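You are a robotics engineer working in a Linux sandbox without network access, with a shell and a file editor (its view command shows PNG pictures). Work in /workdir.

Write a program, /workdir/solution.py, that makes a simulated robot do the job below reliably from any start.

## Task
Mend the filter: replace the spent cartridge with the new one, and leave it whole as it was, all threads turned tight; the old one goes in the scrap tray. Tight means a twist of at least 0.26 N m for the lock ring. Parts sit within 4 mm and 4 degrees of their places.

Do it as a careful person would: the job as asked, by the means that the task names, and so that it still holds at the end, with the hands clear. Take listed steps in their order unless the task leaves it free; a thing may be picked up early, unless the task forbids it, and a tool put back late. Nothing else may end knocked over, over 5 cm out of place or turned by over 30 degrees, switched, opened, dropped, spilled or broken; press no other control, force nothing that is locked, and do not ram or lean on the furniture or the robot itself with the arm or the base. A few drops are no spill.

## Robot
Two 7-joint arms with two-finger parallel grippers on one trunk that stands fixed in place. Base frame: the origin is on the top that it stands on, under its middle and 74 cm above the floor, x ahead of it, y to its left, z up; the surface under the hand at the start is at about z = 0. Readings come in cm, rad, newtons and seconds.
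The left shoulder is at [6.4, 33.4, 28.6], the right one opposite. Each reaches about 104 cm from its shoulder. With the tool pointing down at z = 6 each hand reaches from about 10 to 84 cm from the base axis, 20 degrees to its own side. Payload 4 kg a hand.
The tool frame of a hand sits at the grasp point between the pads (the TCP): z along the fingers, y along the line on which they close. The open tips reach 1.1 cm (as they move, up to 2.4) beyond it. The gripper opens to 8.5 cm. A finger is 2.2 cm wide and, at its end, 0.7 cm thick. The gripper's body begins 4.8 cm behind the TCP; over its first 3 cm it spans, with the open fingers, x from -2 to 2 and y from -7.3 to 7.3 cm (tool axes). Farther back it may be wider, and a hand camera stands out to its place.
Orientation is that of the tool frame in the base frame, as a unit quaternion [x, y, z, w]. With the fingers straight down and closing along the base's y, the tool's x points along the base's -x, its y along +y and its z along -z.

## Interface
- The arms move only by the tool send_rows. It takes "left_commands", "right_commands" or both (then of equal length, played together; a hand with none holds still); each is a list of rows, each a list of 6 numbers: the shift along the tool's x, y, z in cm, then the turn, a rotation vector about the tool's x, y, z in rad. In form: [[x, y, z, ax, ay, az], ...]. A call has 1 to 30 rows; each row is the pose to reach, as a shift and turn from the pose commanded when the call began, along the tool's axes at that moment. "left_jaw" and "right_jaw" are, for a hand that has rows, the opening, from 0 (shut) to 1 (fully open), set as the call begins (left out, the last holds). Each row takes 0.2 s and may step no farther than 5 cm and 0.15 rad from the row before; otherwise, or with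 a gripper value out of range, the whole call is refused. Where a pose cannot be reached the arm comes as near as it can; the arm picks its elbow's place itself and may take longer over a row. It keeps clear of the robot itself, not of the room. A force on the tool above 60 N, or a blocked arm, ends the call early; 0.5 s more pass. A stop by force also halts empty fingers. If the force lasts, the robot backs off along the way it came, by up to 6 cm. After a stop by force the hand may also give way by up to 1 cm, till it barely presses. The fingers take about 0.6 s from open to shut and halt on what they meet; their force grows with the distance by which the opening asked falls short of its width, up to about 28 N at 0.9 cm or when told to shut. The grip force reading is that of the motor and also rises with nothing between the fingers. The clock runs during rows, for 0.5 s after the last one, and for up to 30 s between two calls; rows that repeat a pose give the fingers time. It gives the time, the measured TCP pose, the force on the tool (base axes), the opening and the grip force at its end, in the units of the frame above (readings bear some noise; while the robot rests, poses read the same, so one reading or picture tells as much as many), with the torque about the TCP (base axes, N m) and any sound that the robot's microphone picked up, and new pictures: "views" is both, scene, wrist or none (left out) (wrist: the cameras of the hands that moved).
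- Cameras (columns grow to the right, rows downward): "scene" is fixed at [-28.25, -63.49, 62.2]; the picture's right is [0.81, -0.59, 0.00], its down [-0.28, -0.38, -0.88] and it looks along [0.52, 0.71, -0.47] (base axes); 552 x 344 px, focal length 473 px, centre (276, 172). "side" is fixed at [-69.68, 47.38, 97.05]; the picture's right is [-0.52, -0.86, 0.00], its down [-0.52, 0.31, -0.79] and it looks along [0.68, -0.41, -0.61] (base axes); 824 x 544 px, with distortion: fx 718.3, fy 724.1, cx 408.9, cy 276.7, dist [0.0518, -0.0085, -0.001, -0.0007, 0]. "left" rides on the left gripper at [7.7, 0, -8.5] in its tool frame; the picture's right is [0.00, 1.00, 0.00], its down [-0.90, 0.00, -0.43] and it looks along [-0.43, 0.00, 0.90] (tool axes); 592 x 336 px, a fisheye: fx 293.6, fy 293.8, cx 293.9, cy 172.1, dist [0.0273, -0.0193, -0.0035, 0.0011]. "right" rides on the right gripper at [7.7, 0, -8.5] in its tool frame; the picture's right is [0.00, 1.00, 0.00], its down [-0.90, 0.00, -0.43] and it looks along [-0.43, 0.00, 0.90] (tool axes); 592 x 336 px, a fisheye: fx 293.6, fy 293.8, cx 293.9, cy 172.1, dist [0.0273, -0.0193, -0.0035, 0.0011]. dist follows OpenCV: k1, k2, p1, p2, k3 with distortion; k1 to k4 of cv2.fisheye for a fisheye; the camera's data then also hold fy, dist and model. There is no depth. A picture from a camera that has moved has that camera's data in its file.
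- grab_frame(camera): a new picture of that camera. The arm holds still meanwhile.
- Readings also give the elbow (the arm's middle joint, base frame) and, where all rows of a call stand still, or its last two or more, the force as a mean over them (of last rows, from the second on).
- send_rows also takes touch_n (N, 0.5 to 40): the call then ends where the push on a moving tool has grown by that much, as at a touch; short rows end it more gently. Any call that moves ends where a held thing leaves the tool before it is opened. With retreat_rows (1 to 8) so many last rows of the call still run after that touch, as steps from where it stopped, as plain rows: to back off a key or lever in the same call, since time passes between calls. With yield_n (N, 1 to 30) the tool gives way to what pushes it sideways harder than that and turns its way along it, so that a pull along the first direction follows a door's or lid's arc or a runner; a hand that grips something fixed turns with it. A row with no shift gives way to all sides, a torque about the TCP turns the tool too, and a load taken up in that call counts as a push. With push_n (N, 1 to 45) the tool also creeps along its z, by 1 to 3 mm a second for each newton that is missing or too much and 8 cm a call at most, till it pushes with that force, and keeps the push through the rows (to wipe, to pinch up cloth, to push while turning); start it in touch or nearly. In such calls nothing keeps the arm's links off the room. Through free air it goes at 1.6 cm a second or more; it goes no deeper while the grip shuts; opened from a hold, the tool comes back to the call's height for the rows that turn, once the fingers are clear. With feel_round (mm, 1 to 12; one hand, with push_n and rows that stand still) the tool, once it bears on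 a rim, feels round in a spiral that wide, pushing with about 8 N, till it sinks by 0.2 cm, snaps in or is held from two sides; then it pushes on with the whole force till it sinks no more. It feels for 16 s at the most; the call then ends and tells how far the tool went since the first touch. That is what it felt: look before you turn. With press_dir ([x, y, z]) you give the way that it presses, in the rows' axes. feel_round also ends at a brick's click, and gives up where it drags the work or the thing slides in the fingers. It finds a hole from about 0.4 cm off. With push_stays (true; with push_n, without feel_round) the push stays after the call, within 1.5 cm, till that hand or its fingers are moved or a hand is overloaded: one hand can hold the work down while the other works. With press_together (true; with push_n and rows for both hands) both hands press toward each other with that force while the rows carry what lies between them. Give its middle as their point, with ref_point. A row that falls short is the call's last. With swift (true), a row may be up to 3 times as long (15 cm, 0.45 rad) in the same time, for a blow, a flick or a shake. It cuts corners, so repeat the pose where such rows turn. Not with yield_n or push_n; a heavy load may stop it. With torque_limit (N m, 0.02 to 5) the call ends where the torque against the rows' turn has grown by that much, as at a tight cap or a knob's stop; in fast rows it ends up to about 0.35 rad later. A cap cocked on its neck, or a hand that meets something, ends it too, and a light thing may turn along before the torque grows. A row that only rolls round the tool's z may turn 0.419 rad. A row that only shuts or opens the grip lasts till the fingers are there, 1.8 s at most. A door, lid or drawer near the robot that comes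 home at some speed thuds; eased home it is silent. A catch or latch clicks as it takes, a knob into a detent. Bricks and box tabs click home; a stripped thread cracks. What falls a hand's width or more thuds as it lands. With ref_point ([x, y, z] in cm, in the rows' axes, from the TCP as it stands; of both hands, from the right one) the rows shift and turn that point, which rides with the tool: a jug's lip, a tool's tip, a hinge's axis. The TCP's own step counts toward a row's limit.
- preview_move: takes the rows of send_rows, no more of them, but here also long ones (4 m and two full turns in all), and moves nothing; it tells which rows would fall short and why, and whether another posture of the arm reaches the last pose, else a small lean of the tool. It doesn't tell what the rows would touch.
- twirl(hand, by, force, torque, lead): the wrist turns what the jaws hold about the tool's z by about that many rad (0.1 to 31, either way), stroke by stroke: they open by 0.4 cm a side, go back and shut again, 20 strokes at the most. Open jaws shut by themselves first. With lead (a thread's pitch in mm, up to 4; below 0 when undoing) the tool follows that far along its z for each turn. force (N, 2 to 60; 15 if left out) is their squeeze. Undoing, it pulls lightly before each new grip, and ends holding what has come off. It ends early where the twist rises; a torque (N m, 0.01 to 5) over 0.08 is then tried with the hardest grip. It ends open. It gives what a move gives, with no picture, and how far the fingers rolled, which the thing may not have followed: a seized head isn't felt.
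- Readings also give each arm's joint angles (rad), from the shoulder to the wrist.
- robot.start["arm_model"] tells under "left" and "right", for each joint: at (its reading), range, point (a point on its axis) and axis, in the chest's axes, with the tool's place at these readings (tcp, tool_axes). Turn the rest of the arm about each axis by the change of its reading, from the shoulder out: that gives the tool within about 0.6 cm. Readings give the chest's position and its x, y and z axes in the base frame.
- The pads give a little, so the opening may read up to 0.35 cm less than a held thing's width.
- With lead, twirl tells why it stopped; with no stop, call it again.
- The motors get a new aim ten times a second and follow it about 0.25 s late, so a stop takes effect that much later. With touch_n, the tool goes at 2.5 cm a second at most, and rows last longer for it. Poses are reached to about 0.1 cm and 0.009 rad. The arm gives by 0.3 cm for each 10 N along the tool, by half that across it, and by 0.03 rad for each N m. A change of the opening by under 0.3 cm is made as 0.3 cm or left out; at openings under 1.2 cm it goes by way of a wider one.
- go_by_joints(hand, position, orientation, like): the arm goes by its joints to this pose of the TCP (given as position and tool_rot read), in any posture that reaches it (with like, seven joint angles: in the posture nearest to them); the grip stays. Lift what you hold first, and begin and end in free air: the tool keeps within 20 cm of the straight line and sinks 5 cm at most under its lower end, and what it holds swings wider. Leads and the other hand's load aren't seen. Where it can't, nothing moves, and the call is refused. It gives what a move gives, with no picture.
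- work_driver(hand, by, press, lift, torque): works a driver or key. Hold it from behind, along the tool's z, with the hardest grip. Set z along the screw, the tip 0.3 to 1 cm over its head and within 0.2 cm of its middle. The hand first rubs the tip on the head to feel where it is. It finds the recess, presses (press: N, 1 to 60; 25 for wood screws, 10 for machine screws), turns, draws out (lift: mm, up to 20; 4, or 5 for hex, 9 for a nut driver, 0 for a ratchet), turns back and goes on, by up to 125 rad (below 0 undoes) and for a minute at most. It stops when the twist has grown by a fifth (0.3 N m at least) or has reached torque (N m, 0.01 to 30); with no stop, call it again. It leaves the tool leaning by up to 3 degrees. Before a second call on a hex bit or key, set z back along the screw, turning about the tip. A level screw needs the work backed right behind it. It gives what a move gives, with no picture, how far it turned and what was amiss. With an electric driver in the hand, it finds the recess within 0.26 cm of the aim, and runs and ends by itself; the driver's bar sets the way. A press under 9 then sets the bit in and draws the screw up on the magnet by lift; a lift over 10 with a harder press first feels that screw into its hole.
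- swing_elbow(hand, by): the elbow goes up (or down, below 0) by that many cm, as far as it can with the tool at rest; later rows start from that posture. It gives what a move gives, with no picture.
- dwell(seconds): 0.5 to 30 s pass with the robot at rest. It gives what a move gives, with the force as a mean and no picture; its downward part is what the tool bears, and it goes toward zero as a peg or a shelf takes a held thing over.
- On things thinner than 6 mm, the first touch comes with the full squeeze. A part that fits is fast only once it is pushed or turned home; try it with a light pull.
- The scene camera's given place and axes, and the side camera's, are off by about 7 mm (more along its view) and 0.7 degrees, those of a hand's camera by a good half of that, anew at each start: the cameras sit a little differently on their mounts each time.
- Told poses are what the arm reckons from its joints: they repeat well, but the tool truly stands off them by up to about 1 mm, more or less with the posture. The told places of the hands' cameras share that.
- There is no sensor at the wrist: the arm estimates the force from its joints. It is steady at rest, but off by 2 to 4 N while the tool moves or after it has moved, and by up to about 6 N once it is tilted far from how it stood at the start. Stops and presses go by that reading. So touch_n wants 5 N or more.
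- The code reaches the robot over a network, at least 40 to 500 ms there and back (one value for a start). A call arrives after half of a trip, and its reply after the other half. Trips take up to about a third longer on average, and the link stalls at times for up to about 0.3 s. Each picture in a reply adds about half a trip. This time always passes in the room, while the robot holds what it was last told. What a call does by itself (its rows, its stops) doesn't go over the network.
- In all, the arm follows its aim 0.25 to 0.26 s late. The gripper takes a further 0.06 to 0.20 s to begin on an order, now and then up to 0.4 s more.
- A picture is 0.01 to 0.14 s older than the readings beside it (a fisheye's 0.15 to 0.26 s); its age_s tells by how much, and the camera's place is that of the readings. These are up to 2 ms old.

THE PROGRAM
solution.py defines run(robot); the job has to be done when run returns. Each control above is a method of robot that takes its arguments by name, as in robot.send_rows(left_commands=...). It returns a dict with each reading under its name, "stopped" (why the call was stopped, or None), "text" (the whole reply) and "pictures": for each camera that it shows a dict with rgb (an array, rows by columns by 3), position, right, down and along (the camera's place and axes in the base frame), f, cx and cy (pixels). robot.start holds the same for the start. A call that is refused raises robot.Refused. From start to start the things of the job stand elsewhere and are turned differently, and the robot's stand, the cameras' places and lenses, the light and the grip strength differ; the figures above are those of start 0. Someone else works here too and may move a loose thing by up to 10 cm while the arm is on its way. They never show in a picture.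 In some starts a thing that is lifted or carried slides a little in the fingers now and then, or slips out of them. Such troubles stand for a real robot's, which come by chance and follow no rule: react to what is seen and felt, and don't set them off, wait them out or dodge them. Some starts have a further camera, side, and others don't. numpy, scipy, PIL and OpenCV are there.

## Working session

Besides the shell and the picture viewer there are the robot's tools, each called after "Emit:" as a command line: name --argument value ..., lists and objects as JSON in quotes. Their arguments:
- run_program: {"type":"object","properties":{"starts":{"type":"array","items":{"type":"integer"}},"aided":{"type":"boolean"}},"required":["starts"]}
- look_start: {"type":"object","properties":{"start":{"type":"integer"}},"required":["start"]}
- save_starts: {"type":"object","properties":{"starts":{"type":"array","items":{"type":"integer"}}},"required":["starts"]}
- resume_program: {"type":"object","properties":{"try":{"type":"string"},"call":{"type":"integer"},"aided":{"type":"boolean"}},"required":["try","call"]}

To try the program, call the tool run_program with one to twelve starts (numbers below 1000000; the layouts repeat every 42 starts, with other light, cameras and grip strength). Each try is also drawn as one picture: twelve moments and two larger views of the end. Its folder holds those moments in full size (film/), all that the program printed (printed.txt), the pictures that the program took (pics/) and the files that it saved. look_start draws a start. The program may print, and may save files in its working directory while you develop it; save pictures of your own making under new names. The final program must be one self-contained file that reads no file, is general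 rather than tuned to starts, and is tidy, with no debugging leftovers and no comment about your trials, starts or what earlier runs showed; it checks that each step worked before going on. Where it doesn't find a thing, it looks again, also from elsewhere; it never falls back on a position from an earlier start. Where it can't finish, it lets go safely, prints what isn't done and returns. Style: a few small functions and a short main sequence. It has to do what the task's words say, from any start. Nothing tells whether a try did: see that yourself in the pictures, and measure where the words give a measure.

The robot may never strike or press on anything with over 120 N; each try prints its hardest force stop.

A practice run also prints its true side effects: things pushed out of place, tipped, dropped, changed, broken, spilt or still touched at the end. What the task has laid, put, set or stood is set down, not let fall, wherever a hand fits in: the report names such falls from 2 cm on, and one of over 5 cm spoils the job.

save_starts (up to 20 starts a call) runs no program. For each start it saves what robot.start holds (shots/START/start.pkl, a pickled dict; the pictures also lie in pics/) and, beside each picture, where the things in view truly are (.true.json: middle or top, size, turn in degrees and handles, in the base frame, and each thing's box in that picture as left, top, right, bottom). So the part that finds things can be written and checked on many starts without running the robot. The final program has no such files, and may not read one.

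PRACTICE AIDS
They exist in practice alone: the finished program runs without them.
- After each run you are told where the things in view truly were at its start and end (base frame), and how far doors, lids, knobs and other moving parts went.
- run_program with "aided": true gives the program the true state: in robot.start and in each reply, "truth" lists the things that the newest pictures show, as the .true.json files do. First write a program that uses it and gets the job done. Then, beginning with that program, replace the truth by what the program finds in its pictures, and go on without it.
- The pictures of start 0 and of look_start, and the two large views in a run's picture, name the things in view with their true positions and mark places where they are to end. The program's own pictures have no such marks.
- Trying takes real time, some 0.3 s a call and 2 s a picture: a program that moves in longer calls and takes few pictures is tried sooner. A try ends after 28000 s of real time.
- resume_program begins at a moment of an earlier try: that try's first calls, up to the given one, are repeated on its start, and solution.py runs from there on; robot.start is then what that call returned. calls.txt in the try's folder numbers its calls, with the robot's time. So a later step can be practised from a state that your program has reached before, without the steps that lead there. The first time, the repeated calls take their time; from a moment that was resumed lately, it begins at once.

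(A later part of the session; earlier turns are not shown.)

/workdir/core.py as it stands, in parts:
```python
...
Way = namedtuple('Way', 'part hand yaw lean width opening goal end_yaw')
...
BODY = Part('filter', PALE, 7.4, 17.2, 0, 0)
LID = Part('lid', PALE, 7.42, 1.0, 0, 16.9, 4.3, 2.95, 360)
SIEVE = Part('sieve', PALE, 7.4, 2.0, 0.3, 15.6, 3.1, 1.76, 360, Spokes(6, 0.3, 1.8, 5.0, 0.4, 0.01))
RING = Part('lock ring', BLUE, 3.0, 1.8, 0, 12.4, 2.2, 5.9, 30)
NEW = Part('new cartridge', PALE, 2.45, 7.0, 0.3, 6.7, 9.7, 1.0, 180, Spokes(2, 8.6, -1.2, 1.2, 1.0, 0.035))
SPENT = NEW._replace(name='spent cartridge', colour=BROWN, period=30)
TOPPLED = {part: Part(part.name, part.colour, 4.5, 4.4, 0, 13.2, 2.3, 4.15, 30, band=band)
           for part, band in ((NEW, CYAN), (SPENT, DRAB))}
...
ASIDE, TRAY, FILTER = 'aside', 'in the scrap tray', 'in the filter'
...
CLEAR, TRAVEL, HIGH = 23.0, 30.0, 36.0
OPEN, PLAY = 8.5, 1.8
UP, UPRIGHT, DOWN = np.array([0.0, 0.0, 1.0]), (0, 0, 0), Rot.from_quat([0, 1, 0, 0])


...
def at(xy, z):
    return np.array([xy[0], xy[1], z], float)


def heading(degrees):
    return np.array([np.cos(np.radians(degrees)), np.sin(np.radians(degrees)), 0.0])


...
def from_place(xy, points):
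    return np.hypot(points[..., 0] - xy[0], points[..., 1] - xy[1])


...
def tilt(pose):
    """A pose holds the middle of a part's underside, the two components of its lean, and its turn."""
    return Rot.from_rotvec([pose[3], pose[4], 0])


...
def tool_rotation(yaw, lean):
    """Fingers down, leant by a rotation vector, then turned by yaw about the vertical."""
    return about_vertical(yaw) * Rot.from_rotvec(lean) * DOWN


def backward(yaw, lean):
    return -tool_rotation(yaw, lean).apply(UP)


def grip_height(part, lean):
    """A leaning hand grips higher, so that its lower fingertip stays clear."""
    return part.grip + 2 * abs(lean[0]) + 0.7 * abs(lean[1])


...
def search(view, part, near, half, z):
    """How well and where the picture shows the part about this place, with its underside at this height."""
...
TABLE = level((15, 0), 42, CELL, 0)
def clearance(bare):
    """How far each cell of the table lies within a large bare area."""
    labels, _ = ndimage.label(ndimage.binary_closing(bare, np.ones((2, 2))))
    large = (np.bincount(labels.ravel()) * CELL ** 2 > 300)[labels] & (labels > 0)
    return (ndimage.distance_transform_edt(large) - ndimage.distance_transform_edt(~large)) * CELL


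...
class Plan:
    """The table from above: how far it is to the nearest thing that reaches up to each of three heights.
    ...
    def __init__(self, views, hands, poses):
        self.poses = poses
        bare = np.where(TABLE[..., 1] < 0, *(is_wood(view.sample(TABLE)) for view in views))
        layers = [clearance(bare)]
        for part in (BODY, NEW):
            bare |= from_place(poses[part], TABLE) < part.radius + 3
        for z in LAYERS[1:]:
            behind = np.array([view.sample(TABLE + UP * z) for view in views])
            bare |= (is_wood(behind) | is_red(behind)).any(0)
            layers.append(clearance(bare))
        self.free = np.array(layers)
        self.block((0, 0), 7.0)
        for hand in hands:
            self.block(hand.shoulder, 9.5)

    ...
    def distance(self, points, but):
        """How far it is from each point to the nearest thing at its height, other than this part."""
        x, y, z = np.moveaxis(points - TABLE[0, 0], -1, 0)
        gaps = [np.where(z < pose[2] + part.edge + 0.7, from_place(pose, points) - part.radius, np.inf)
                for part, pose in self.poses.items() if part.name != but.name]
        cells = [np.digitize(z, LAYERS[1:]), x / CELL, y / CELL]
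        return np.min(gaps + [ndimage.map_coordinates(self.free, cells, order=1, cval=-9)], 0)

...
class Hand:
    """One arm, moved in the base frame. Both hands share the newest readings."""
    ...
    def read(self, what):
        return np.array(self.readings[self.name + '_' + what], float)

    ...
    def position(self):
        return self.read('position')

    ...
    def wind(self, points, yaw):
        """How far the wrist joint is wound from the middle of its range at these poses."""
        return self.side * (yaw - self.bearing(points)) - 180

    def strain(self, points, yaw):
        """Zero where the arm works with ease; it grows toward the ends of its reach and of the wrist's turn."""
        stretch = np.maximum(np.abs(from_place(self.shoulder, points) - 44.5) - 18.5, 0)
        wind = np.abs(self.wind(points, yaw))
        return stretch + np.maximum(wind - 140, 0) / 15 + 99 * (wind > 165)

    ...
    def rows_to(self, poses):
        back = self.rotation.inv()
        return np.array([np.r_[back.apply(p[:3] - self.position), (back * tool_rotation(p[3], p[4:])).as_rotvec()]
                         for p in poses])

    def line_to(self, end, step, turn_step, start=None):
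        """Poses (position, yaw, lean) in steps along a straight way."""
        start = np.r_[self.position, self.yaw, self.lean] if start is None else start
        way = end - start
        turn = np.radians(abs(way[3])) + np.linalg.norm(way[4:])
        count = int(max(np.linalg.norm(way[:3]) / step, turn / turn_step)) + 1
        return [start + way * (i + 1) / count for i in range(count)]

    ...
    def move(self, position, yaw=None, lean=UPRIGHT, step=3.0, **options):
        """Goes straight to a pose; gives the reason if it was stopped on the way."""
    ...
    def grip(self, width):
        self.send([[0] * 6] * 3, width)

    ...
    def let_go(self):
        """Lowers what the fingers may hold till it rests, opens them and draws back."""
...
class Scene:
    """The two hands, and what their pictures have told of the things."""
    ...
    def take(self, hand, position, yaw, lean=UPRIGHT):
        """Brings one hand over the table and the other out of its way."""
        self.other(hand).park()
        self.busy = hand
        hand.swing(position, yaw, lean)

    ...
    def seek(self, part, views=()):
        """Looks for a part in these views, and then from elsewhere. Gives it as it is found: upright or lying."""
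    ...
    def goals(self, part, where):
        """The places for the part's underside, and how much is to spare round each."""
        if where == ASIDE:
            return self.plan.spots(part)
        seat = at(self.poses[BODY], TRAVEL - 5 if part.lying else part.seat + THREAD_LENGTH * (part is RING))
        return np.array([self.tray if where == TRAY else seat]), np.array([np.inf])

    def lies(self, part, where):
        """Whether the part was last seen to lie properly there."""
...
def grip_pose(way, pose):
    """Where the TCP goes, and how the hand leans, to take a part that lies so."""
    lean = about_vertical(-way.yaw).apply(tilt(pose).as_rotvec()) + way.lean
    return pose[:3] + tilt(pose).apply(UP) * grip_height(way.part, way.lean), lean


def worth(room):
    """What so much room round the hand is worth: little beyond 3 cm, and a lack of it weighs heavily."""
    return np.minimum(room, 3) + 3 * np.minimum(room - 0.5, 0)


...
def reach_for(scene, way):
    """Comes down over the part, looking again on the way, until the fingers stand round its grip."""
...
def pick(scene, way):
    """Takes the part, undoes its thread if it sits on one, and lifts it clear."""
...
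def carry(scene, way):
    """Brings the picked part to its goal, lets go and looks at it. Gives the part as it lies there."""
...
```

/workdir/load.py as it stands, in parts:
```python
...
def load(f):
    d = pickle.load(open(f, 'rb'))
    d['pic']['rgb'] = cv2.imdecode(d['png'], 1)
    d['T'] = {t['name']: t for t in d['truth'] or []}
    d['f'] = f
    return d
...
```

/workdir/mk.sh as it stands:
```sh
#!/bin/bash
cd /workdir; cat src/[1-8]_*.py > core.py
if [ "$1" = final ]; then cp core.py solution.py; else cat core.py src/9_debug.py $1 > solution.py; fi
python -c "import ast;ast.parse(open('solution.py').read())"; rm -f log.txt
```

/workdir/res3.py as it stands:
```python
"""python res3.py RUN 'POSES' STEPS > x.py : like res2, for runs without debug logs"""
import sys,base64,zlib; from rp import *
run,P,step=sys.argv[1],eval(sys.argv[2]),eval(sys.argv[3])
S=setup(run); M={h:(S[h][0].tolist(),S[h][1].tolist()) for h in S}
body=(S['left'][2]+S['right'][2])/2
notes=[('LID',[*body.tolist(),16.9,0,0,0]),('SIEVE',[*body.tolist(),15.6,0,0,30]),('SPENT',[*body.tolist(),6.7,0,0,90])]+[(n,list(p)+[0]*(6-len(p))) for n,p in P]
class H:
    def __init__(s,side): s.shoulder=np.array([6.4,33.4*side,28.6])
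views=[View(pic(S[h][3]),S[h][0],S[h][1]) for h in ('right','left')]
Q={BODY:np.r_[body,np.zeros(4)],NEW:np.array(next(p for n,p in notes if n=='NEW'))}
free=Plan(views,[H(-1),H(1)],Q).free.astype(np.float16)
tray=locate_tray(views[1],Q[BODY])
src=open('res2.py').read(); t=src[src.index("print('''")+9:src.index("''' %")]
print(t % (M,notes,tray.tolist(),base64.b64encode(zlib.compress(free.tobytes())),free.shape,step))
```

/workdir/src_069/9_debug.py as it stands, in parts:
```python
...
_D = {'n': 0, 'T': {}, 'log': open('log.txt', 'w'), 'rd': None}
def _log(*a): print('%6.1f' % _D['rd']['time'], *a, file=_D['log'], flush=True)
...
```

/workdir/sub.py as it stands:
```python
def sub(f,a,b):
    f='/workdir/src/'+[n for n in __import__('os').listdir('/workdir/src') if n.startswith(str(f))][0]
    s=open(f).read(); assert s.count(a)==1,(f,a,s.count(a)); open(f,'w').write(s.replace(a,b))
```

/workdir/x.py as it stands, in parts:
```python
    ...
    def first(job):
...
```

```bash
cd /workdir && grep -e WAY -e stop runs/071_start300/log.txt | cut -c1-170; grep lying runs/071_start300/log.txt | head -8; python - <<'E'
import pickle,glob
d=pickle.load(open(sorted(glob.glob('runs/071_start300/v*.pkl'))[1],'rb'))
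for t in d['truth']:
    if t['name'] in('new cartridge','water filter'): print(t)
E
```

```text
 566.0 WAY new cartridge aside left yaw 36.0 -24.0 pitch 0.2,-0.2 w 4.15 goal [  3. -15.   0.] room -2.3 previews 4
 576.6   stop send_rows left [22.77 -8.26 12.79] w 8.52 stopped in row 10 (left hand): the force on the tool changed by as much as was asked; the  
 617.3 WAY new cartridge aside left yaw 216.0 216.0 pitch 0 w 4.15 goal [ -2. -16.   0.] room -3.9 previews 8
 627.5   stop send_rows left [22.88 -5.36 13.09] w 8.52 stopped in row 10 (left hand): the force on the tool changed by as much as was asked; the  
 664.2 WAY new cartridge aside right yaw -144.0 -234.0 pitch 0 w 4.15 goal [ 21. -11.   0.] room -3.9 previews 8
 674.4   stop send_rows right [22.91 -5.28 13.12] w 8.52 stopped in row 10 (right hand): the force on the tool changed by as much as was asked; the 
 710.4 WAY new cartridge in the filter left yaw 224.0 224.0 pitch -0.2,0.4 w 4.15 goal [16.36  3.06 25.  ] room -2.2 previews 3
 724.7   stop send_rows left [22.46 -7.6   7.77] w 5.91 stopped in row 6 (left hand): the force on the tool changed by as much as was asked; the c 
 762.4 WAY new cartridge aside right yaw 36.0 -24.0 pitch 0 w 4.15 goal [ 21. -11.   0.] room -4.0 previews 8
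 772.6   stop send_rows right [23.05 -5.22 13.2 ] w 8.52 stopped in row 10 (right hand): the force on the tool changed by as much as was asked; the 
 816.6 WAY new cartridge aside left yaw 36.0 36.0 pitch 0.2,-0.4 w 4.15 goal [ 22. -10.   0.] room -2.0 previews 4
 828.6   stop send_rows left [21.48 -9.02 10.99] w 8.49 stopped in row 11 (left hand): the force on the tool changed by as much as was asked; the  
 830.8   stop send_rows left [21.85 -8.21  9.31] w 5.91 stopped in row 7 (left hand): the force on the tool changed by as much as was asked; the c 
 867.0 WAY new cartridge aside right yaw -144.0 -234.0 pitch 0 w 4.15 goal [ 21. -11.   0.] room -4.1 previews 8
 877.2   stop send_rows right [23.01 -5.1  13.13] w 8.52 stopped in row 10 (right hand): the force on the tool changed by as much as was asked; the 
 903.9 WAY new cartridge aside right yaw 36.0 -24.0 pitch 0 w 4.15 goal [ 21. -11.   0.] room -4.1 previews 8
 914.0   stop send_rows right [22.92 -5.37 13.25] w 8.52 stopped in row 10 (right hand): the force on the tool changed by as much as was asked; the 
 958.1 WAY new cartridge aside left yaw 36.0 -24.0 pitch 0.2,-0.2 w 4.15 goal [  3. -15.   0.] room -2.5 previews 5
 968.7   stop send_rows left [22.76 -8.29 12.75] w 8.52 stopped in row 10 (left hand): the force on the tool changed by as much as was asked; the  
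 986.9 WAY new cartridge aside left yaw 216.0 156.0 pitch -0.2,0.4 w 4.15 goal [  4. -16.   0.] room -2.3 previews 1
 999.8   stop send_rows left [21.45 -9.03 11.24] w 8.52 stopped in row 11 (left hand): the force on the tool changed by as much as was asked; the  
1001.7   stop send_rows left [21.74 -8.28  9.72] w 6.0 stopped in row 5 (left hand): the force on the tool changed by as much as was asked; the c 
1048.7 WAY new cartridge aside right yaw -144.0 -234.0 pitch 0 w 4.15 goal [ 21. -11.   0.] room -4.0 previews 3
1058.8   stop send_rows right [23.04 -5.24 13.36] w 8.52 stopped in row 10 (right hand): the force on the tool changed by as much as was asked; the 
1067.2 NOWAY new cartridge aside 0
 553.7   v001 new-lying [23.2 -5.4  0. ] tilt 0 turn 216 err [-0.   0.1  0. ] tilt 85 yaw -46.0 
 568.5   v002 new-lying [23.2 -5.4  0. ] tilt 0 turn 216 err [-0.   0.1  0. ] tilt 85 yaw -46.0 
 585.5   v003 new-lying [23.  -5.4  0. ] tilt 0 turn 216 err [-0.2  0.1  0. ] tilt 85 yaw -46.0 
 619.4   v004 new-lying [23.  -5.4  0. ] tilt 0 turn 216 err [-0.2  0.1  0. ] tilt 85 yaw -46.0 
 632.6   v005 new-lying [23.  -5.4  0. ] tilt 0 turn 216 err [-0.2  0.1  0. ] tilt 85 yaw -46.0 
 666.3   v006 new-lying [23.  -5.4  0. ] tilt 0 turn 216 err [-0.2  0.1  0. ] tilt 85 yaw -46.0 
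 683.6   v007 new-lying [23.  -5.6  0. ] tilt 0 turn 224 err [-0.2 -0.1  0. ] tilt 85 yaw -46.0 
 713.5   v009 new-lying [23.2 -5.4  0. ] tilt 0 turn 216 err [-0.   0.1  0. ] tilt 85 yaw -46.0 
{'name': 'new cartridge', 'centre': [23.2, -5.5, 2.2], 'size': [4.9, 4.9, 8.6], 'yaw': -46.0, 'tilt': 85, 'foot_top_z': [-1.6, 6.0]}
{'name': 'water filter', 'centre': [15.0, 3.0, 8.6], 'size': [14.8, 17.8, 17.2], 'yaw': -90.0, 'tilt': 0, 'foot_top_z': [0.0, 17.2]}
```

```bash
cd /workdir && cp x.py x300.py && python - <<'E'
from sub import sub
sub(1,"Way = namedtuple('Way', 'part hand yaw lean width opening goal end_yaw')","Way = namedtuple('Way', 'part hand yaw lean width opening goal end_yaw offset', defaults=[0])")
sub(6,"    return pose[:3] + tilt(pose).apply(UP) * grip_height(way.part, way.lean), lean","    return pose[:3] + tilt(pose).apply(UP) * grip_height(way.part, way.lean) + way.offset, lean")
sub(6,'''def ways(scene, part, where):
    """Ways to bring the part there: the roomiest and easiest first, and those that have snagged last."""
    pose, (goals, spare)''','''def effort(scene, hand, pose, yaw):
    """What it costs to come at a part with this yaw: the arm's strain, and more where it has snagged before."""
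    return hand.strain(pose, yaw) + 7 * sum(snag.hand is hand and abs(snag.yaw - yaw) < 20 for snag in scene.snags)


def carrying_ways(scene, part, where):
    """Ways to take the part and set it down there, each with its merit."""
    pose, (goals, spare)''')
sub(6,'''    ranked = []
    for hand, grip, lean in''','''    for hand, grip, lean in''')
sub(6,'''        drawback += hand.strain(pose, yaw) + (part is RING and hand is scene.left)
        drawback += 7 * sum(snag.hand is hand and abs(snag.yaw - yaw) < 20 for snag in scene.snags)
''','''        drawback += effort(scene, hand, pose, yaw) + (part is RING and hand is scene.left)
''')
sub(6,'''        ranked.append((merit.max() - drawback - 12 * np.linalg.norm(lean),
                       Way(part, hand, yaw, lean, width, opening, goals[goal], ends[end])))
    return [way for merit, way in sorted(ranked, key=lambda entry: -entry[0]) if merit > -60]
''','''        yield merit.max() - drawback, Way(part, hand, yaw, lean, width, opening, goals[goal], ends[end])


def pushing_ways(scene, part):
    """Ways to push a toppled cartridge endwise into the open with the shut fingertips, each with its merit."""
    pose = scene.poses[part]
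    courses = [pose[5] + end + slant for end in (0, 180) for slant in (0, 20, -20)] * part.lying
    for course, turn, pitch in itertools.product(courses, range(-810, 271, 90), (0, 0.3, -0.3, 0.6, -0.6)):
        yaw, lean, goal = course + turn, (0, pitch, 0), pose[:3] + heading(course) * 9
        offset = backward(yaw, lean) * 1.6 - heading(course) * (part.radius + 2)
        room = scene.plan.room(part, np.linspace(pose[:3], goal, 5) + offset, yaw, lean, 0).min()
        spare = scene.plan.distance(goal[None], part)[0] - part.radius
        for hand in scene.hands if min(room, spare) > -0.5 else ():
            merit = worth(room) + worth(spare) - effort(scene, hand, pose, yaw) - 6
            yield merit, Way(part, hand, yaw, lean, 0, 0, goal, yaw, offset)


def ways(scene, part, where):
    """Ways to bring the part there or into the open: the roomiest, easiest and most upright first."""
    rated = [(merit - 12 * np.linalg.norm(way.lean), way)
             for merit, way in itertools.chain(carrying_ways(scene, part, where), pushing_ways(scene, part))]
    return [way for merit, way in sorted(rated, key=lambda entry: -entry[0]) if merit > -60]
''')
sub(6,"np.r_[at(way.goal, z), way.end_yaw, way.lean] for z in (TRAVEL, way.goal[2] + part.grip)]","np.r_[at(way.goal, z) + way.offset, way.end_yaw, way.lean] for z in (TRAVEL, way.goal[2] + part.grip)]")
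sub(6,'''def holds(way):''','''def push(scene, way):
    """Pushes a toppled cartridge into the open, and looks where it has come to lie."""
    reach_for(scene, way)
    if way.hand.move(grip_pose(way, np.r_[way.goal, 0, 0])[0], way.yaw, way.lean, step=0.5, touch_n=10):
        scene.snags.append(way)
    way.hand.let_go()
    scene.seek(way.part)


def holds(way):''')
sub(6,'''    """Brings the picked part to its goal, lets go and looks at it. Gives the part as it lies there."""
    source = scene.poses[way.part][:3]
''','''    """Picks the part, brings it to its goal, lets go and looks at it. Gives the part as it lies there."""
    pick(scene, way)
    source = scene.poses[way.part][:3]
''')
sub(6,'''                pick(scene, way)
                form = carry(scene, way)
''','''                form = carry(scene, way) if way.width else push(scene, way)
''')
sub(6,'''    """Pushes a toppled cartridge into the open, and looks where it has come to lie."""''','''    """Pushes a toppled cartridge into the open and looks at it. Gives it as it lies there."""''')
sub(6,"    scene.seek(way.part)\n","    return scene.seek(way.part)\n")
E
./mk.sh final; cat > t_push.py <<'E'
import sys,time,re,base64,zlib
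from core import *
np.set_printoptions(precision=1,suppress=True,linewidth=200)
src=open('x300.py').read()
free=np.frombuffer(zlib.decompress(base64.b64decode(eval(re.search(r"b64decode\((b'.*?')\)",src)[1]))),np.float16).reshape(3,169,169).astype(float)
def mk(pose):
    class R: start={'chest position':[0,0,28.6],'arm_model':{k:{'point':[[0,0,0],[6.3,33.4*s,0]]} for k,s in (('left',1),('right',-1))}}
    s=Scene(R); s.plan=Plan.__new__(Plan); s.plan.free=free; s.plan.poses=s.poses
    for p,v in ((BODY,[16.4,3,0]),(LID,[24.8,-26,0]),(RING,[39.5,-26.9,0]),(SIEVE,[0.1,16.3,0]),(SPENT,[16.5,19.5,.4])): s.poses[p]=np.r_[v,0,0,0]
    s.poses[NEW]=np.array(pose,float); return s
if __name__=='__main__':
  L=TOPPLED[NEW]
  for pose in ([23.1,-5.4,0,0,0,216],[16.4,-6.6,0,0,0,180],[7,-21,0,0,0,216],[-1,-23.8,0,0,0,168],[1,-16,0,0,0,224],[3,-8.5,0,0,0,20],[14,-15,0,0,0,20]):
    s=mk(pose); t=time.time(); where=FILTER if s.lies(L,ASIDE) else ASIDE; W=ways(s,L,where); print(pose,where,len(W),'%.1fs'%(time.time()-t), 'first push at',next((i for i,w in enumerate(W) if not w.width),None))
    for w in W[:3]: print('   ','grip' if w.width else 'PUSH',w.hand.name,w.yaw,w.lean,w.goal,'room %.1f'%s.plan.room(L,(s.poses[L][:3]+w.offset)[None],w.yaw,w.lean,w.opening)[0])
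E
python t_push.py
```

```text
[23.1, -5.4, 0, 0, 0, 216] aside 100 0.4s first push at None
    grip left 36.0 (0.4, -0.4, 0) [ 22. -11.   0.] room -0.8
    grip right 36.0 (0.4, -0.4, 0) [ 23. -13.   0.] room -0.8
    grip left 36.0 (0.2, -0.2, 0) [  3. -15.   0.] room -2.4
[16.4, -6.6, 0, 0, 0, 180] aside 100 0.4s first push at None
    grip left 0.0 (0.4, 0.2, 0) [ -4. -15.   0.] room -1.8
    grip right 0.0 (0.4, 0.2, 0) [ 21. -10.   0.] room -1.8
    grip left 180.0 (-0.4, -0.2, 0) [ -3. -13.   0.] room -1.8
[7, -21, 0, 0, 0, 216] aside 100 0.4s first push at None
    grip left 36.0 (-0.2, 0.2, 0) [  3. -16.   0.] room -1.2
    grip left 216.0 (0.2, -0.2, 0) [  3. -16.   0.] room -1.2
    grip left 36.0 (-0.4, 0.2, 0) [  4. -17.   0.] room -0.8
[-1, -23.8, 0, 0, 0, 168] aside 100 0.4s first push at None
    grip left -12.0 (-0.4, -0.2, 0) [  3. -17.   0.] room -0.6
    grip left -12.0 (-0.2, -0.2, 0) [  2. -16.   0.] room -1.2
    grip left -12.0 (0, -0.4, 0) [  2. -17.   0.] room -0.8
[1, -16, 0, 0, 0, 224] in the filter 66 0.2s first push at 11
    grip left 224.0 (0, 0, 0) [16.4  3.  25. ] room 2.5
    grip left 224.0 (0, -0.2, 0) [16.4  3.  25. ] room 1.1
    grip left 224.0 (0.2, 0.2, 0) [16.4  3.  25. ] room 1.9
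[3, -8.5, 0, 0, 0, 20] aside 100 0.4s first push at None
    grip left 20.0 (0.4, -0.2, 0) [  3. -15.   0.] room -1.9
    grip left 20.0 (0.4, 0.2, 0) [  2. -14.   0.] room -2.0
    grip left 20.0 (0.4, 0, 0) [ -5. -13.   0.] room -2.2
[14, -15, 0, 0, 0, 20] aside 100 0.4s first push at None
    grip left 20.0 (0, 0, 0) [ -1. -16.   0.] room 0.7
    grip left 200.0 (0, 0, 0) [ -2. -16.   0.] room 0.7
    grip left 20.0 (0.2, 0, 0) [  0. -15.   0.] room 0.9
```

```bash
cd /workdir && python - <<'E'
from t_push import *
import cv2
L=TOPPLED[NEW]
for pose in ([23.1,-5.4,0,0,0,216],[16.4,-6.6,0,0,0,180],[7,-21,0,0,0,216],[3,-8.5,0,0,0,20]):
    s=mk(pose); pose=s.poses[L]; print(pose)
    for course in [pose[5]+e+sl for e in (0,180) for sl in (0,20,-20)]:
        goal=pose[:3]+heading(course)*9; best=[]
        for turn in (0,90,180,270):
            for pitch in (0,.3,-.3,.6,-.6):
                yaw,lean=course+turn,(0,pitch,0); off=backward(yaw,lean)*1.6-heading(course)*6.5
                best.append((round(s.plan.room(L,np.linspace(pose[:3],goal,5)+off,yaw,lean,0).min(),1),turn,pitch))
        print('  ',course,'spare %.1f'%(s.plan.distance(goal[None],L)[0]-4.5),sorted(best)[::-1][:3])
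s=mk([23.1,-5.4,0,0,0,216]); ims=[]
for z in (0,6,13):
    d=s.plan.distance((TABLE+UP*z).reshape(-1,3),L).reshape(169,169)
    im=np.dstack([np.clip(128+d*15,0,255)*(d>0),np.clip(128+d*15,0,255),np.clip(128+d*15,0,255)]).astype(np.uint8)
    i,j=int((23.1+27)*2),int((-5.4+42)*2); cv2.circle(im,(j,i),4,(0,0,255),1)
    ims.append(cv2.resize(im[::-1,::-1],None,fx=2.5,fy=2.5,interpolation=0))
cv2.imwrite('plan300.png',np.hstack(ims))
E
```

```text
[ 23.1  -5.4   0.    0.    0.  216. ]
   216.0 spare -2.9 [(np.float64(-4.0), 180, -0.3), (np.float64(-4.0), 180, -0.6), (np.float64(-4.0), 0, 0.6)]
   236.0 spare -2.6 [(np.float64(-4.2), 180, -0.6), (np.float64(-4.2), 0, 0.6), (np.float64(-4.4), 180, -0.3)]
   196.0 spare -0.8 [(np.float64(-4.7), 180, -0.3), (np.float64(-4.7), 180, -0.6), (np.float64(-4.7), 0, 0.6)]
   396.0 spare -7.4 [(np.float64(-3.6), 180, 0.6), (np.float64(-3.6), 0, -0.6), (np.float64(-3.9), 0, 0)]
   416.0 spare -5.6 [(np.float64(-1.3), 180, 0.6), (np.float64(-2.2), 0, -0.6), (np.float64(-3.1), 180, 0.3)]
   376.0 spare -8.8 [(np.float64(-4.8), 180, 0.6), (np.float64(-4.8), 180, 0.3), (np.float64(-4.8), 0, 0)]
[ 16.4  -6.6   0.    0.    0.  180. ]
   180.0 spare -1.6 [(np.float64(-2.2), 270, -0.3), (np.float64(-2.2), 270, -0.6), (np.float64(-2.2), 90, 0.6)]
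   200.0 spare 0.4 [(np.float64(-3.6), 270, -0.3), (np.float64(-3.6), 270, -0.6), (np.float64(-3.6), 90, 0.6)]
   160.0 spare -2.8 [(np.float64(0.5), 270, -0.6), (np.float64(-1.4), 270, -0.3), (np.float64(-1.8), 90, 0.6)]
   360.0 spare -1.9 [(np.float64(1.2), 90, -0.6), (np.float64(-0.8), 90, -0.3), (np.float64(-1.3), 270, 0.6)]
   380.0 spare -1.7 [(np.float64(0.7), 90, -0.6), (np.float64(-1.4), 90, -0.3), (np.float64(-1.8), 270, 0.6)]
   340.0 spare -1.0 [(np.float64(-0.5), 90, -0.6), (np.float64(-1.8), 270, 0.6), (np.float64(-2.1), 90, -0.3)]
[  7. -21.   0.   0.   0. 216.]
   216.0 spare -4.2 [(np.float64(-0.9), 90, -0.6), (np.float64(-1.2), 90, -0.3), (np.float64(-1.7), 270, 0.6)]
   236.0 spare -7.4 [(np.float64(-2.4), 0, -0.6), (np.float64(-2.5), 90, -0.6), (np.float64(-2.5), 0, -0.3)]
   196.0 spare -1.2 [(np.float64(0.7), 90, -0.6), (np.float64(-0.7), 90, -0.3), (np.float64(-1.1), 270, 0.6)]
   396.0 spare -6.2 [(np.float64(-0.7), 270, -0.6), (np.float64(-2.7), 270, -0.3), (np.float64(-3.2), 90, 0.6)]
   416.0 spare -5.5 [(np.float64(-2.9), 270, -0.6), (np.float64(-3.2), 180, -0.6), (np.float64(-4.4), 270, -0.3)]
   376.0 spare -2.8 [(np.float64(1.4), 270, -0.6), (np.float64(-0.8), 270, -0.3), (np.float64(-1.3), 90, 0.6)]
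[ 3.  -8.5  0.   0.   0.  20. ]
   20.0 spare -2.1 [(np.float64(1.1), 90, -0.6), (np.float64(-1.0), 90, -0.3), (np.float64(-1.5), 270, 0.6)]
   40.0 spare -3.2 [(np.float64(-1.6), 90, -0.3), (np.float64(-2.0), 270, 0.6), (np.float64(-2.3), 90, -0.6)]
   0.0 spare -1.0 [(np.float64(0.7), 90, -0.6), (np.float64(-1.4), 90, -0.3), (np.float64(-1.9), 270, 0.6)]
   200.0 spare 1.3 [(np.float64(-0.6), 270, -0.6), (np.float64(-1.0), 270, -0.3), (np.float64(-1.5), 90, 0.6)]
   220.0 spare 3.1 [(np.float64(-2.0), 90, 0.6), (np.float64(-2.7), 270, -0.6), (np.float64(-2.8), 270, -0.3)]
   180.0 spare -1.1 [(np.float64(0.7), 270, -0.6), (np.float64(-1.5), 270, -0.3), (np.float64(-2.0), 90, 0.6)]
```

View /workdir/plan300.png

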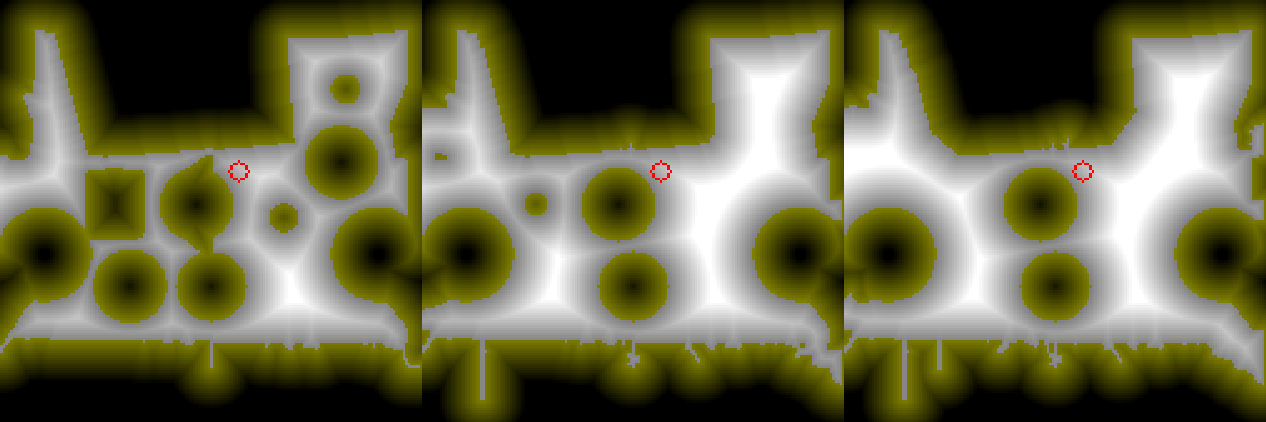

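```bash
cd /workdir && python - <<'E'
from sub import sub
s=open('src/6_job.py').read()
a=s.index('def pushing_ways'); b=s.index('def ways(')
s=s[:a]+'''def rolling_ways(scene, part):
    """Ways to roll a toppled cartridge toward the open under the shut fingertips, each with its merit."""
    pose, angles = scene.poses[part], (0, 0.3, -0.3, 0.6, -0.6)
    sides = np.array([heading(pose[5] + side) for side in (90, -90)])
    out = sides[np.argmax(scene.plan.distance(pose[:3] + sides * 3, part))]
    for yaw, *lean in itertools.product(range(-255, 256, 30), angles, angles, [0]):
        tip = tool_rotation(yaw, lean).apply(SHUT_TIP)
        offset = UP * (part.edge - 0.6 - grip_height(part, lean)) - out * 0.4 - tip[np.argmin(tip[:, 2])]
        room = scene.plan.room(part, pose[:3] + offset + [out * 0, out * 4], yaw, lean, 0).min()
        for hand in scene.hands if room > -0.5 else ():
            merit = worth(room) - effort(scene, hand, pose, yaw)
            yield merit, Way(part, hand, yaw, tuple(lean), 0, 0, pose[:3] + out * 4, yaw, offset)


'''+s[b:]
open('src/6_job.py','w').write(s)
sub(6,'''    rated = [(merit - 12 * np.linalg.norm(way.lean), way)
             for merit, way in itertools.chain(carrying_ways(scene, part, where), pushing_ways(scene, part))]
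''','''    found = itertools.chain(carrying_ways(scene, part, where), rolling_ways(scene, part) if part.lying else ())
    rated = [(merit - 12 * np.linalg.norm(way.lean), way) for merit, way in found]
''')
sub(1,"OPEN, PLAY = 8.5, 1.8\n","OPEN, PLAY = 8.5, 1.8\nSHUT_TIP = [(x, y, 2.4) for x in (1.1, -1.1) for y in (0.7, -0.7)]\n")
sub(3,'''        layers = [clearance(bare)]
        for part in (BODY, NEW):
            bare |= from_place(poses[part], TABLE) < part.radius + 3
''','''        bare |= from_place(poses[NEW], TABLE) < NEW.radius + 3
        layers = [clearance(bare)]
        bare |= from_place(poses[BODY], TABLE) < BODY.radius + 3
''')
sub(6,'''def push(scene, way):
    """Pushes a toppled cartridge into the open and looks at it. Gives it as it lies there."""
    reach_for(scene, way)
    if way.hand.move(grip_pose(way, np.r_[way.goal, 0, 0])[0], way.yaw, way.lean, step=0.5, touch_n=10):
        scene.snags.append(way)
''','''def roll_out(scene, way):
    """Rolls a toppled cartridge toward the open and looks at it. Gives it as it lies there."""
    reach_for(scene, way)
    if way.hand.move(grip_pose(way, np.r_[way.goal, 0, 0])[0], way.yaw, way.lean, step=0.3, touch_n=20):
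        scene.snags.append(way)
''')
sub(6,"else push(scene, way)","else roll_out(scene, way)")
E
./mk.sh final; python res3.py 069_start300 "[('NEW',[14.4,-14.7,0]),('LID',[24.83,-26.05,0]),('RING',[39.55,-26.9,0]),('SIEVE',[0.1,16.3,0,0,0,32]),('SPENT',[16.5,19.5,0.4]),('NEW',[23,-5.4,0])]" "[5]" > x300.py
cat >> t_push.py <<'E'
    R=[w for w in W if not w.width][:3]
    for w in R: print('      roll',w.hand.name,w.yaw,w.lean,w.goal,'room %.1f'%s.plan.room(L,(s.poses[L][:3]+w.offset)[None],w.yaw,w.lean,w.opening)[0])
E
sed -i 's/\[14,-15,0,0,0,20\])/[14,-15,0,0,0,20],[24.1,-6.8,0,0,0,216],[25,-8.1,0,0,0,216],[16.4,-8.3,0,0,0,180],[16.4,-10,0,0,0,180])/' t_push.py; python t_push.py
```

```text
[23.1, -5.4, 0, 0, 0, 216] aside 116 0.4s first push at 0
    PUSH left 45 (0.3, -0.6, 0) [25.5 -8.6  0. ] room 0.4
    PUSH right -15 (0.6, -0.3, 0) [25.5 -8.6  0. ] room 0.3
    PUSH left -15 (0.6, -0.3, 0) [25.5 -8.6  0. ] room 0.3
      roll left 45 (0.3, -0.6, 0) [25.5 -8.6  0. ] room 0.4
      roll right -15 (0.6, -0.3, 0) [25.5 -8.6  0. ] room 0.3
      roll left -15 (0.6, -0.3, 0) [25.5 -8.6  0. ] room 0.3
[16.4, -6.6, 0, 0, 0, 180] aside 174 0.4s first push at 0
    PUSH right -135 (-0.6, 0, 0) [ 16.4 -10.6   0. ] room 1.4
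    PUSH left 45 (0, -0.6, 0) [ 16.4 -10.6   0. ] room 0.9
    PUSH right -165 (-0.6, 0, 0) [ 16.4 -10.6   0. ] room 0.7
      roll right -135 (-0.6, 0, 0) [ 16.4 -10.6   0. ] room 1.4
      roll left 45 (0, -0.6, 0) [ 16.4 -10.6   0. ] room 0.9
      roll right -165 (-0.6, 0, 0) [ 16.4 -10.6   0. ] room 0.7
[7, -21, 0, 0, 0, 216] aside 154 0.4s first push at 0
    PUSH left 135 (0.6, 0, 0) [  4.6 -17.8   0. ] room 2.0
    PUSH left 225 (0, -0.6, 0) [  4.6 -17.8   0. ] room 1.7
    PUSH left -45 (-0.3, -0.3, 0) [  4.6 -17.8   0. ] room 0.0
      roll left 135 (0.6, 0, 0) [  4.6 -17.8   0. ] room 2.0
      roll left 225 (0, -0.6, 0) [  4.6 -17.8   0. ] room 1.7
      roll left -45 (-0.3, -0.3, 0) [  4.6 -17.8   0. ] room 0.0
[-1, -23.8, 0, 0, 0, 168] aside 108 0.4s first push at 2
    grip left -12.0 (0, -0.4, 0) [ 15. -13.   0.] room -0.8
    grip left -12.0 (-0.4, -0.2, 0) [  3. -17.   0.] room -0.6
    PUSH left 75 (-0.3, 0.3, 0) [ -0.2 -19.9   0. ] room -0.2
      roll left 75 (-0.3, 0.3, 0) [ -0.2 -19.9   0. ] room -0.2
      roll left -15 (-0.3, -0.3, 0) [ -0.2 -19.9   0. ] room -0.2
      roll left -75 (-0.3, -0.6, 0) [ -0.2 -19.9   0. ] room 1.0
[1, -16, 0, 0, 0, 224] in the filter 93 0.1s first push at 1
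    grip left 224.0 (0, 0, 0) [16.4  3.  25. ] room 2.5
    PUSH left -45 (0, 0, 0) [ -1.8 -13.1   0. ] room 1.0
    grip left 224.0 (0, -0.2, 0) [16.4  3.  25. ] room 1.1
      roll left -45 (0, 0, 0) [ -1.8 -13.1   0. ] room 1.0
      roll left -15 (0, 0, 0) [ -1.8 -13.1   0. ] room 1.1
      roll left 195 (0, 0, 0) [ -1.8 -13.1   0. ] room 1.9
[3, -8.5, 0, 0, 0, 20] aside 123 0.4s first push at 0
    PUSH left 75 (-0.3, -0.6, 0) [  4.4 -12.3   0. ] room 0.3
    PUSH right -105 (-0.6, 0, 0) [  4.4 -12.3   0. ] room 0.3
    PUSH left 135 (0.3, -0.6, 0) [  4.4 -12.3   0. ] room 0.2
      roll left 75 (-0.3, -0.6, 0) [  4.4 -12.3   0. ] room 0.3
      roll right -105 (-0.6, 0, 0) [  4.4 -12.3   0. ] room 0.3
      roll left 135 (0.3, -0.6, 0) [  4.4 -12.3   0. ] room 0.2
[14, -15, 0, 0, 0, 20] in the filter 217 0.1s first push at 7
    grip left 20.0 (0, 0, 0) [16.4  3.  25. ] room 3.7
    grip left 20.0 (0, 0.2, 0) [16.4  3.  25. ] room 3.7
    grip left 20.0 (0, -0.2, 0) [16.4  3.  25. ] room 2.1
      roll left 15 (0, 0, 0) [ 12.6 -11.2   0. ] room 3.6
      roll left 195 (0, 0, 0) [ 12.6 -11.2   0. ] room 3.7
      roll left -45 (0, 0, 0) [ 12.6 -11.2   0. ] room 2.4
[24.1, -6.8, 0, 0, 0, 216] in the filter 69 0.1s first push at 0
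    PUSH left 75 (-0.3, -0.6, 0) [ 26.5 -10.    0. ] room 1.2
    PUSH right -15 (0.6, -0.3, 0) [ 26.5 -10.    0. ] room 1.5
    PUSH left -15 (0.6, -0.3, 0) [ 26.5 -10.    0. ] room 1.5
      roll left 75 (-0.3, -0.6, 0) [ 26.5 -10.    0. ] room 1.2
      roll right -15 (0.6, -0.3, 0) [ 26.5 -10.    0. ] room 1.5
      roll left -15 (0.6, -0.3, 0) [ 26.5 -10.    0. ] room 1.5
[25, -8.1, 0, 0, 0, 216] aside 114 0.4s first push at 1
    grip left 36.0 (0, -0.4, 0) [ 17. -12.   0.] room -0.5
    PUSH left 45 (0.3, -0.6, 0) [22.6 -4.9  0. ] room 0.9
    PUSH right -15 (0.6, -0.3, 0) [22.6 -4.9  0. ] room 1.1
      roll left 45 (0.3, -0.6, 0) [22.6 -4.9  0. ] room 0.9
      roll right -15 (0.6, -0.3, 0) [22.6 -4.9  0. ] room 1.1
      roll left -15 (0.6, -0.3, 0) [22.6 -4.9  0. ] room 1.1
[16.4, -8.3, 0, 0, 0, 180] in the filter 143 0.1s first push at 0
    PUSH left 75 (0.3, -0.3, 0) [ 16.4 -12.3   0. ] room 1.2
    PUSH left 105 (-0.3, -0.3, 0) [ 16.4 -12.3   0. ] room 1.2
    PUSH right -255 (-0.3, -0.3, 0) [ 16.4 -12.3   0. ] room 1.2
      roll left 75 (0.3, -0.3, 0) [ 16.4 -12.3   0. ] room 1.2
      roll left 105 (-0.3, -0.3, 0) [ 16.4 -12.3   0. ] room 1.2
      roll right -255 (-0.3, -0.3, 0) [ 16.4 -12.3   0. ] room 1.2
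[16.4, -10, 0, 0, 0, 180] in the filter 180 0.1s first push at 4
    grip left 180.0 (-0.4, 0, 0) [16.4  3.  25. ] room 1.4
    grip left 180.0 (-0.4, 0.2, 0) [16.4  3.  25. ] room 1.5
    grip right -180.0 (-0.4, 0, 0) [16.4  3.  25. ] room 1.4
      roll left 75 (0, -0.3, 0) [ 16.4 -14.    0. ] room 1.8
      roll left 75 (0.3, -0.3, 0) [ 16.4 -14.    0. ] room 2.9
      roll left 105 (0, -0.3, 0) [ 16.4 -14.    0. ] room 1.3
```

```bash
cd /workdir && python - <<'E'
from sub import sub
sub(6,'''    """Ways to bring the part there or into the open: the roomiest, easiest and most upright first."""
    found = itertools.chain(carrying_ways(scene, part, where), rolling_ways(scene, part) if part.lying else ())
    rated = [(merit - 12 * np.linalg.norm(way.lean), way) for merit, way in found]
    return [way for merit, way in sorted(rated, key=lambda entry: -entry[0]) if merit > -60]
''','''    """Ways to bring the part there or toward the open: the roomiest, easiest and most upright first.
    A toppled cartridge goes straight to the filter only by a good grip."""
    found, least = list(carrying_ways(scene, part, where)), -4 if part.lying and where == FILTER else -60
    if part.lying and where != FILTER:
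        found += rolling_ways(scene, part)
    rated = [(merit - 12 * np.linalg.norm(way.lean), way) for merit, way in found]
    return [way for merit, way in sorted(rated, key=lambda entry: -entry[0]) if merit > least]
''')
sub(6,"merit = worth(room) - effort(scene, hand, pose, yaw)\n","merit = worth(room) - effort(scene, hand, pose, yaw) - 2 * len(scene.snags)\n")
sub(6,'''    if way.hand.move(grip_pose(way, np.r_[way.goal, 0, 0])[0], way.yaw, way.lean, step=0.3, touch_n=20):
        scene.snags.append(way)
''','''    scene.snags.append(way)
    way.hand.move(grip_pose(way, np.r_[way.goal, 0, 0])[0], way.yaw, way.lean, step=0.3, touch_n=20)
''')
sub(9,"_log('WAY', part.name,","_log('WAY' if w.width else 'ROLL', part.name,")
sub(9,"scene.poses[part][None, :3], w.yaw, w.lean, w.opening)[0], scene.plan.room(part, w.goal[None],","scene.poses[part][None, :3] + w.offset, w.yaw, w.lean, w.opening)[0], scene.plan.room(part, w.goal[None] + w.offset,")
E
cat >> x300.py <<'E'
_prep = prepare
def prepare(scene, part, where):
    _D['k'] = _D.get('k', 0) + 1
    if _D['k'] > 5: raise SystemExit
    return _prep(scene, part, where)
_mv = Hand.move
def _mv2(self, *a, **o):
    s = _mv(self, *a, **o)
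    if sys._getframe(1).f_code.co_name in ('roll_out', 'reach_for'): _log('    at', self.position, 'F', self.read('contact_force'), 'w', self.width)
    return s
Hand.move = _mv2
E
./mk.sh x300.py
```

```text
(no output)
```

Emit:
resume_program --try "069_start300" --call 207 --aided true

```text
start 300: the program ran to its end; ended at 787 s after 147 calls; force stops 0; side effects: none; picture: runs/072_start300/film.png
truly, at the start (base frame, cm): new cartridge middle [14.5, -14.8, 4.3], turned 150.0 degrees; grit sieve middle [16.5, 3.0, 16.6], turned -90.0 degrees; filter lid middle [16.5, 3.0, 18.9], turned -90.0 degrees; spent cartridge middle [16.5, 3.0, 11.0], turned -90.0 degrees; scrap top [16.5, 19.5, 0.4], turned -90.0 degrees; leaflet middle [36.9, 5.0, 13.3], turned -85.0 degrees; water filter middle [15.0, 3.0, 8.6], turned -90.0 degrees
truly, at the end (base frame, cm): new cartridge middle [23.2, -5.5, 2.2], turned -46.0 degrees; grit sieve middle [0.2, 16.1, 1.0], turned -90.0 degrees; filter lid middle [25.2, -26.1, 2.0], turned -96.0 degrees; lock ring middle [40.0, -26.9, 0.9], turned 87.0 degrees; spent cartridge middle [16.2, 19.4, 4.7], turned -121.0 degrees; scrap top [16.5, 19.5, 0.4], turned -90.0 degrees; water filter middle [14.9, 3.0, 8.6], turned -91.0 degrees; leaflet middle [36.9, 5.0, 13.3], turned -85.0 degrees; leaflet middle [47.8, 57.0, 13.3], turned -90.0 degrees; pusher middle [28.0, 56.0, 4.5], turned -90.0 degrees; strainer basket middle [25.0, 44.5, 3.7], turned -90.0 degrees; scrap tray middle [16.5, 19.5, 1.3], turned -90.0 degrees
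Looking again: stopped in row 10 (left hand): the force on the tool changed by as much as was asked; the commanded pose now lies on the row's line, as far along as the tool got
Looking again: stopped in row 7 (left hand): the force on the tool changed by as much as was asked; the commanded pose now lies on the row's line, as far along as the tool got
Looking again: stopped in row 10 (right hand): the force on the tool changed by as much as was asked; the commanded pose now lies on the row's line, as far along as the tool got
Looking again: stopped in row 11 (left hand): the force on the tool changed by as much as was asked; the commanded pose now lies on the row's line, as far along as the tool got
Looking again: stopped in row 10 (right hand): the force on the tool changed by as much as was asked; the commanded pose now lies on the row's line, as far along as the tool got
```

```bash
cd /workdir && cut -c1-150 runs/072_start300/log.txt
```

```text
 553.7   v001 new-lying [23.2 -5.4  0. ] tilt 0 turn 216 err [-0.   0.1  0. ] tilt 85 yaw -46.0 
 567.1 WAY new cartridge aside left yaw 36.0 36.0 pitch 0.2,-0.2 w 4.15 goal [ 19. -12.   0.] room -2.3 previews 18
 569.6   v002 new-lying [23.2 -5.4  0. ] tilt 0 turn 216 err [-0.   0.1  0. ] tilt 85 yaw -46.0 
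 577.7   stop send_rows left [22.87 -8.34 12.69] w 8.52 stopped in row 10 (left hand): the force on the tool changed by as much as was asked; the  
 577.7     at [22.87 -8.34 12.69] F [ 1.5 -0.1  0.1] w 8.52
 587.0   v003 new-lying [23.  -5.4  0. ] tilt 0 turn 216 err [-0.2  0.1  0. ] tilt 85 yaw -46.0 
 619.6 WAY new cartridge aside left yaw 216.0 246.0 pitch -0.2,0.4 w 4.15 goal [ 19. -12.   0.] room -2.3 previews 17
 623.5   v004 new-lying [23.2 -5.4  0. ] tilt 0 turn 216 err [-0.   0.1  0. ] tilt 85 yaw -46.0 
 632.0   stop send_rows left [21.44 -9.03 11.17] w 8.49 stopped in row 11 (left hand): the force on the tool changed by as much as was asked; the  
 632.0     at [21.44 -9.03 11.17] F [ 0.9 -1.9  0.1] w 8.49
 632.0   v005 new-lying [23.2 -5.4  0. ] tilt 0 turn 216 err [-0.   0.1  0. ] tilt 85 yaw -46.0 
 634.2   stop send_rows left [21.8  -8.2   9.32] w 5.97 stopped in row 7 (left hand): the force on the tool changed by as much as was asked; the c 
 634.2     at [21.8  -8.2   9.32] F [ 1.  -3.  -1.1] w 5.97
 644.9   v006 new-lying [23.  -5.4  0. ] tilt 0 turn 216 err [-0.2  0.1  0. ] tilt 85 yaw -46.0 
 678.1 WAY new cartridge aside right yaw -144.0 -234.0 pitch 0 w 4.15 goal [ 20. -11.   0.] room -3.9 previews 22
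 680.2   v007 new-lying [23.  -5.4  0. ] tilt 0 turn 216 err [-0.2  0.1  0. ] tilt 85 yaw -46.0 
 688.3   stop send_rows right [22.88 -5.3  13.1 ] w 8.55 stopped in row 10 (right hand): the force on the tool changed by as much as was asked; the 
 688.3     at [22.88 -5.3  13.1 ] F [-2.1 -0.6  3. ] w 8.55
 697.5   v008 new-lying [23.  -5.6  0. ] tilt 0 turn 224 err [-0.2 -0.1  0. ] tilt 85 yaw -46.0 
 697.5 NOWAY new cartridge in the filter 0
 714.5 WAY new cartridge aside left yaw 44.0 44.0 pitch 0.2,-0.2 w 4.15 goal [ 19. -12.   0.] room -1.8 previews 15
 717.0   v009 new-lying [23.2 -5.4  0. ] tilt 0 turn 216 err [-0.   0.1  0. ] tilt 85 yaw -46.0 
 725.3   stop send_rows left [23.22 -8.18 12.34] w 8.52 stopped in row 11 (left hand): the force on the tool changed by as much as was asked; the  
 725.3     at [23.22 -8.18 12.34] F [ 1.2 -0.4 -0.8] w 8.52
 734.1   v010 new-lying [23.  -5.4  0. ] tilt 0 turn 216 err [-0.2  0.1  0. ] tilt 85 yaw -46.0 
 759.0 WAY new cartridge aside right yaw 36.0 -24.0 pitch 0 w 4.15 goal [ 21. -12.   0.] room -3.9 previews 15
 761.1   v011 new-lying [23.  -5.4  0. ] tilt 0 turn 216 err [-0.2  0.1  0. ] tilt 85 yaw -46.0 
 769.2   stop send_rows right [22.89 -5.22 13.17] w 8.52 stopped in row 10 (right hand): the force on the tool changed by as much as was asked; the 
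 769.2     at [22.89 -5.22 13.17] F [-1.7 -0.3  2.2] w 8.52
 786.7   v012 new-lying [23.  -5.4  0. ] tilt 0 turn 216 err [-0.2  0.1  0. ] tilt 85 yaw -46.0 
```

```bash
cd /workdir && cp x300.py x.py && cat >> x.py <<'E'
def prepare(scene, part, where):
    W = [w for w in ways(scene, part, ASIDE) if not w.width or np.linalg.norm(w.lean) > 0.5][:22]
    for hand in scene.hands:
        for way in (w for w in W if w.hand is hand):
            home = at(scene.poses[BODY], HIGH)
            yaw = way.yaw - hand.side * (hand.wind(home, way.yaw) - np.clip(hand.wind(home, way.yaw), -150, 150))
            if hand.position[1] * hand.side > 30: scene.take(hand, home, yaw)
            point, lean = grip_pose(way, scene.poses[part])
            above = np.r_[point + backward(way.yaw, lean) * (TRAVEL - point[2]), way.yaw, lean]
            near = np.r_[point + backward(way.yaw, lean) * 12, way.yaw, lean]
            for tag, poses in (('far', [np.r_[home, yaw, UPRIGHT], above, np.r_[point, way.yaw, lean]]), ('near', [np.r_[home, yaw, UPRIGHT], np.r_[at(near, TRAVEL), near[3:]], near, np.r_[point, way.yaw, lean]])):
                path = [None]
                for pose in poses: path += hand.line_to(pose, 99, 2.0, path[-1])
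                t = hand.robot.preview_move(**{hand.name + '_commands': hand.rows_to(path[1:]).tolist()})['text']
                _log(hand.name, way.yaw, way.lean[:2], way.width, tag, len(path) - 1, t.replace('hand would fall short', '')[:110])
    raise SystemExit
E
./mk.sh x.py
```

```text
(no output)
```

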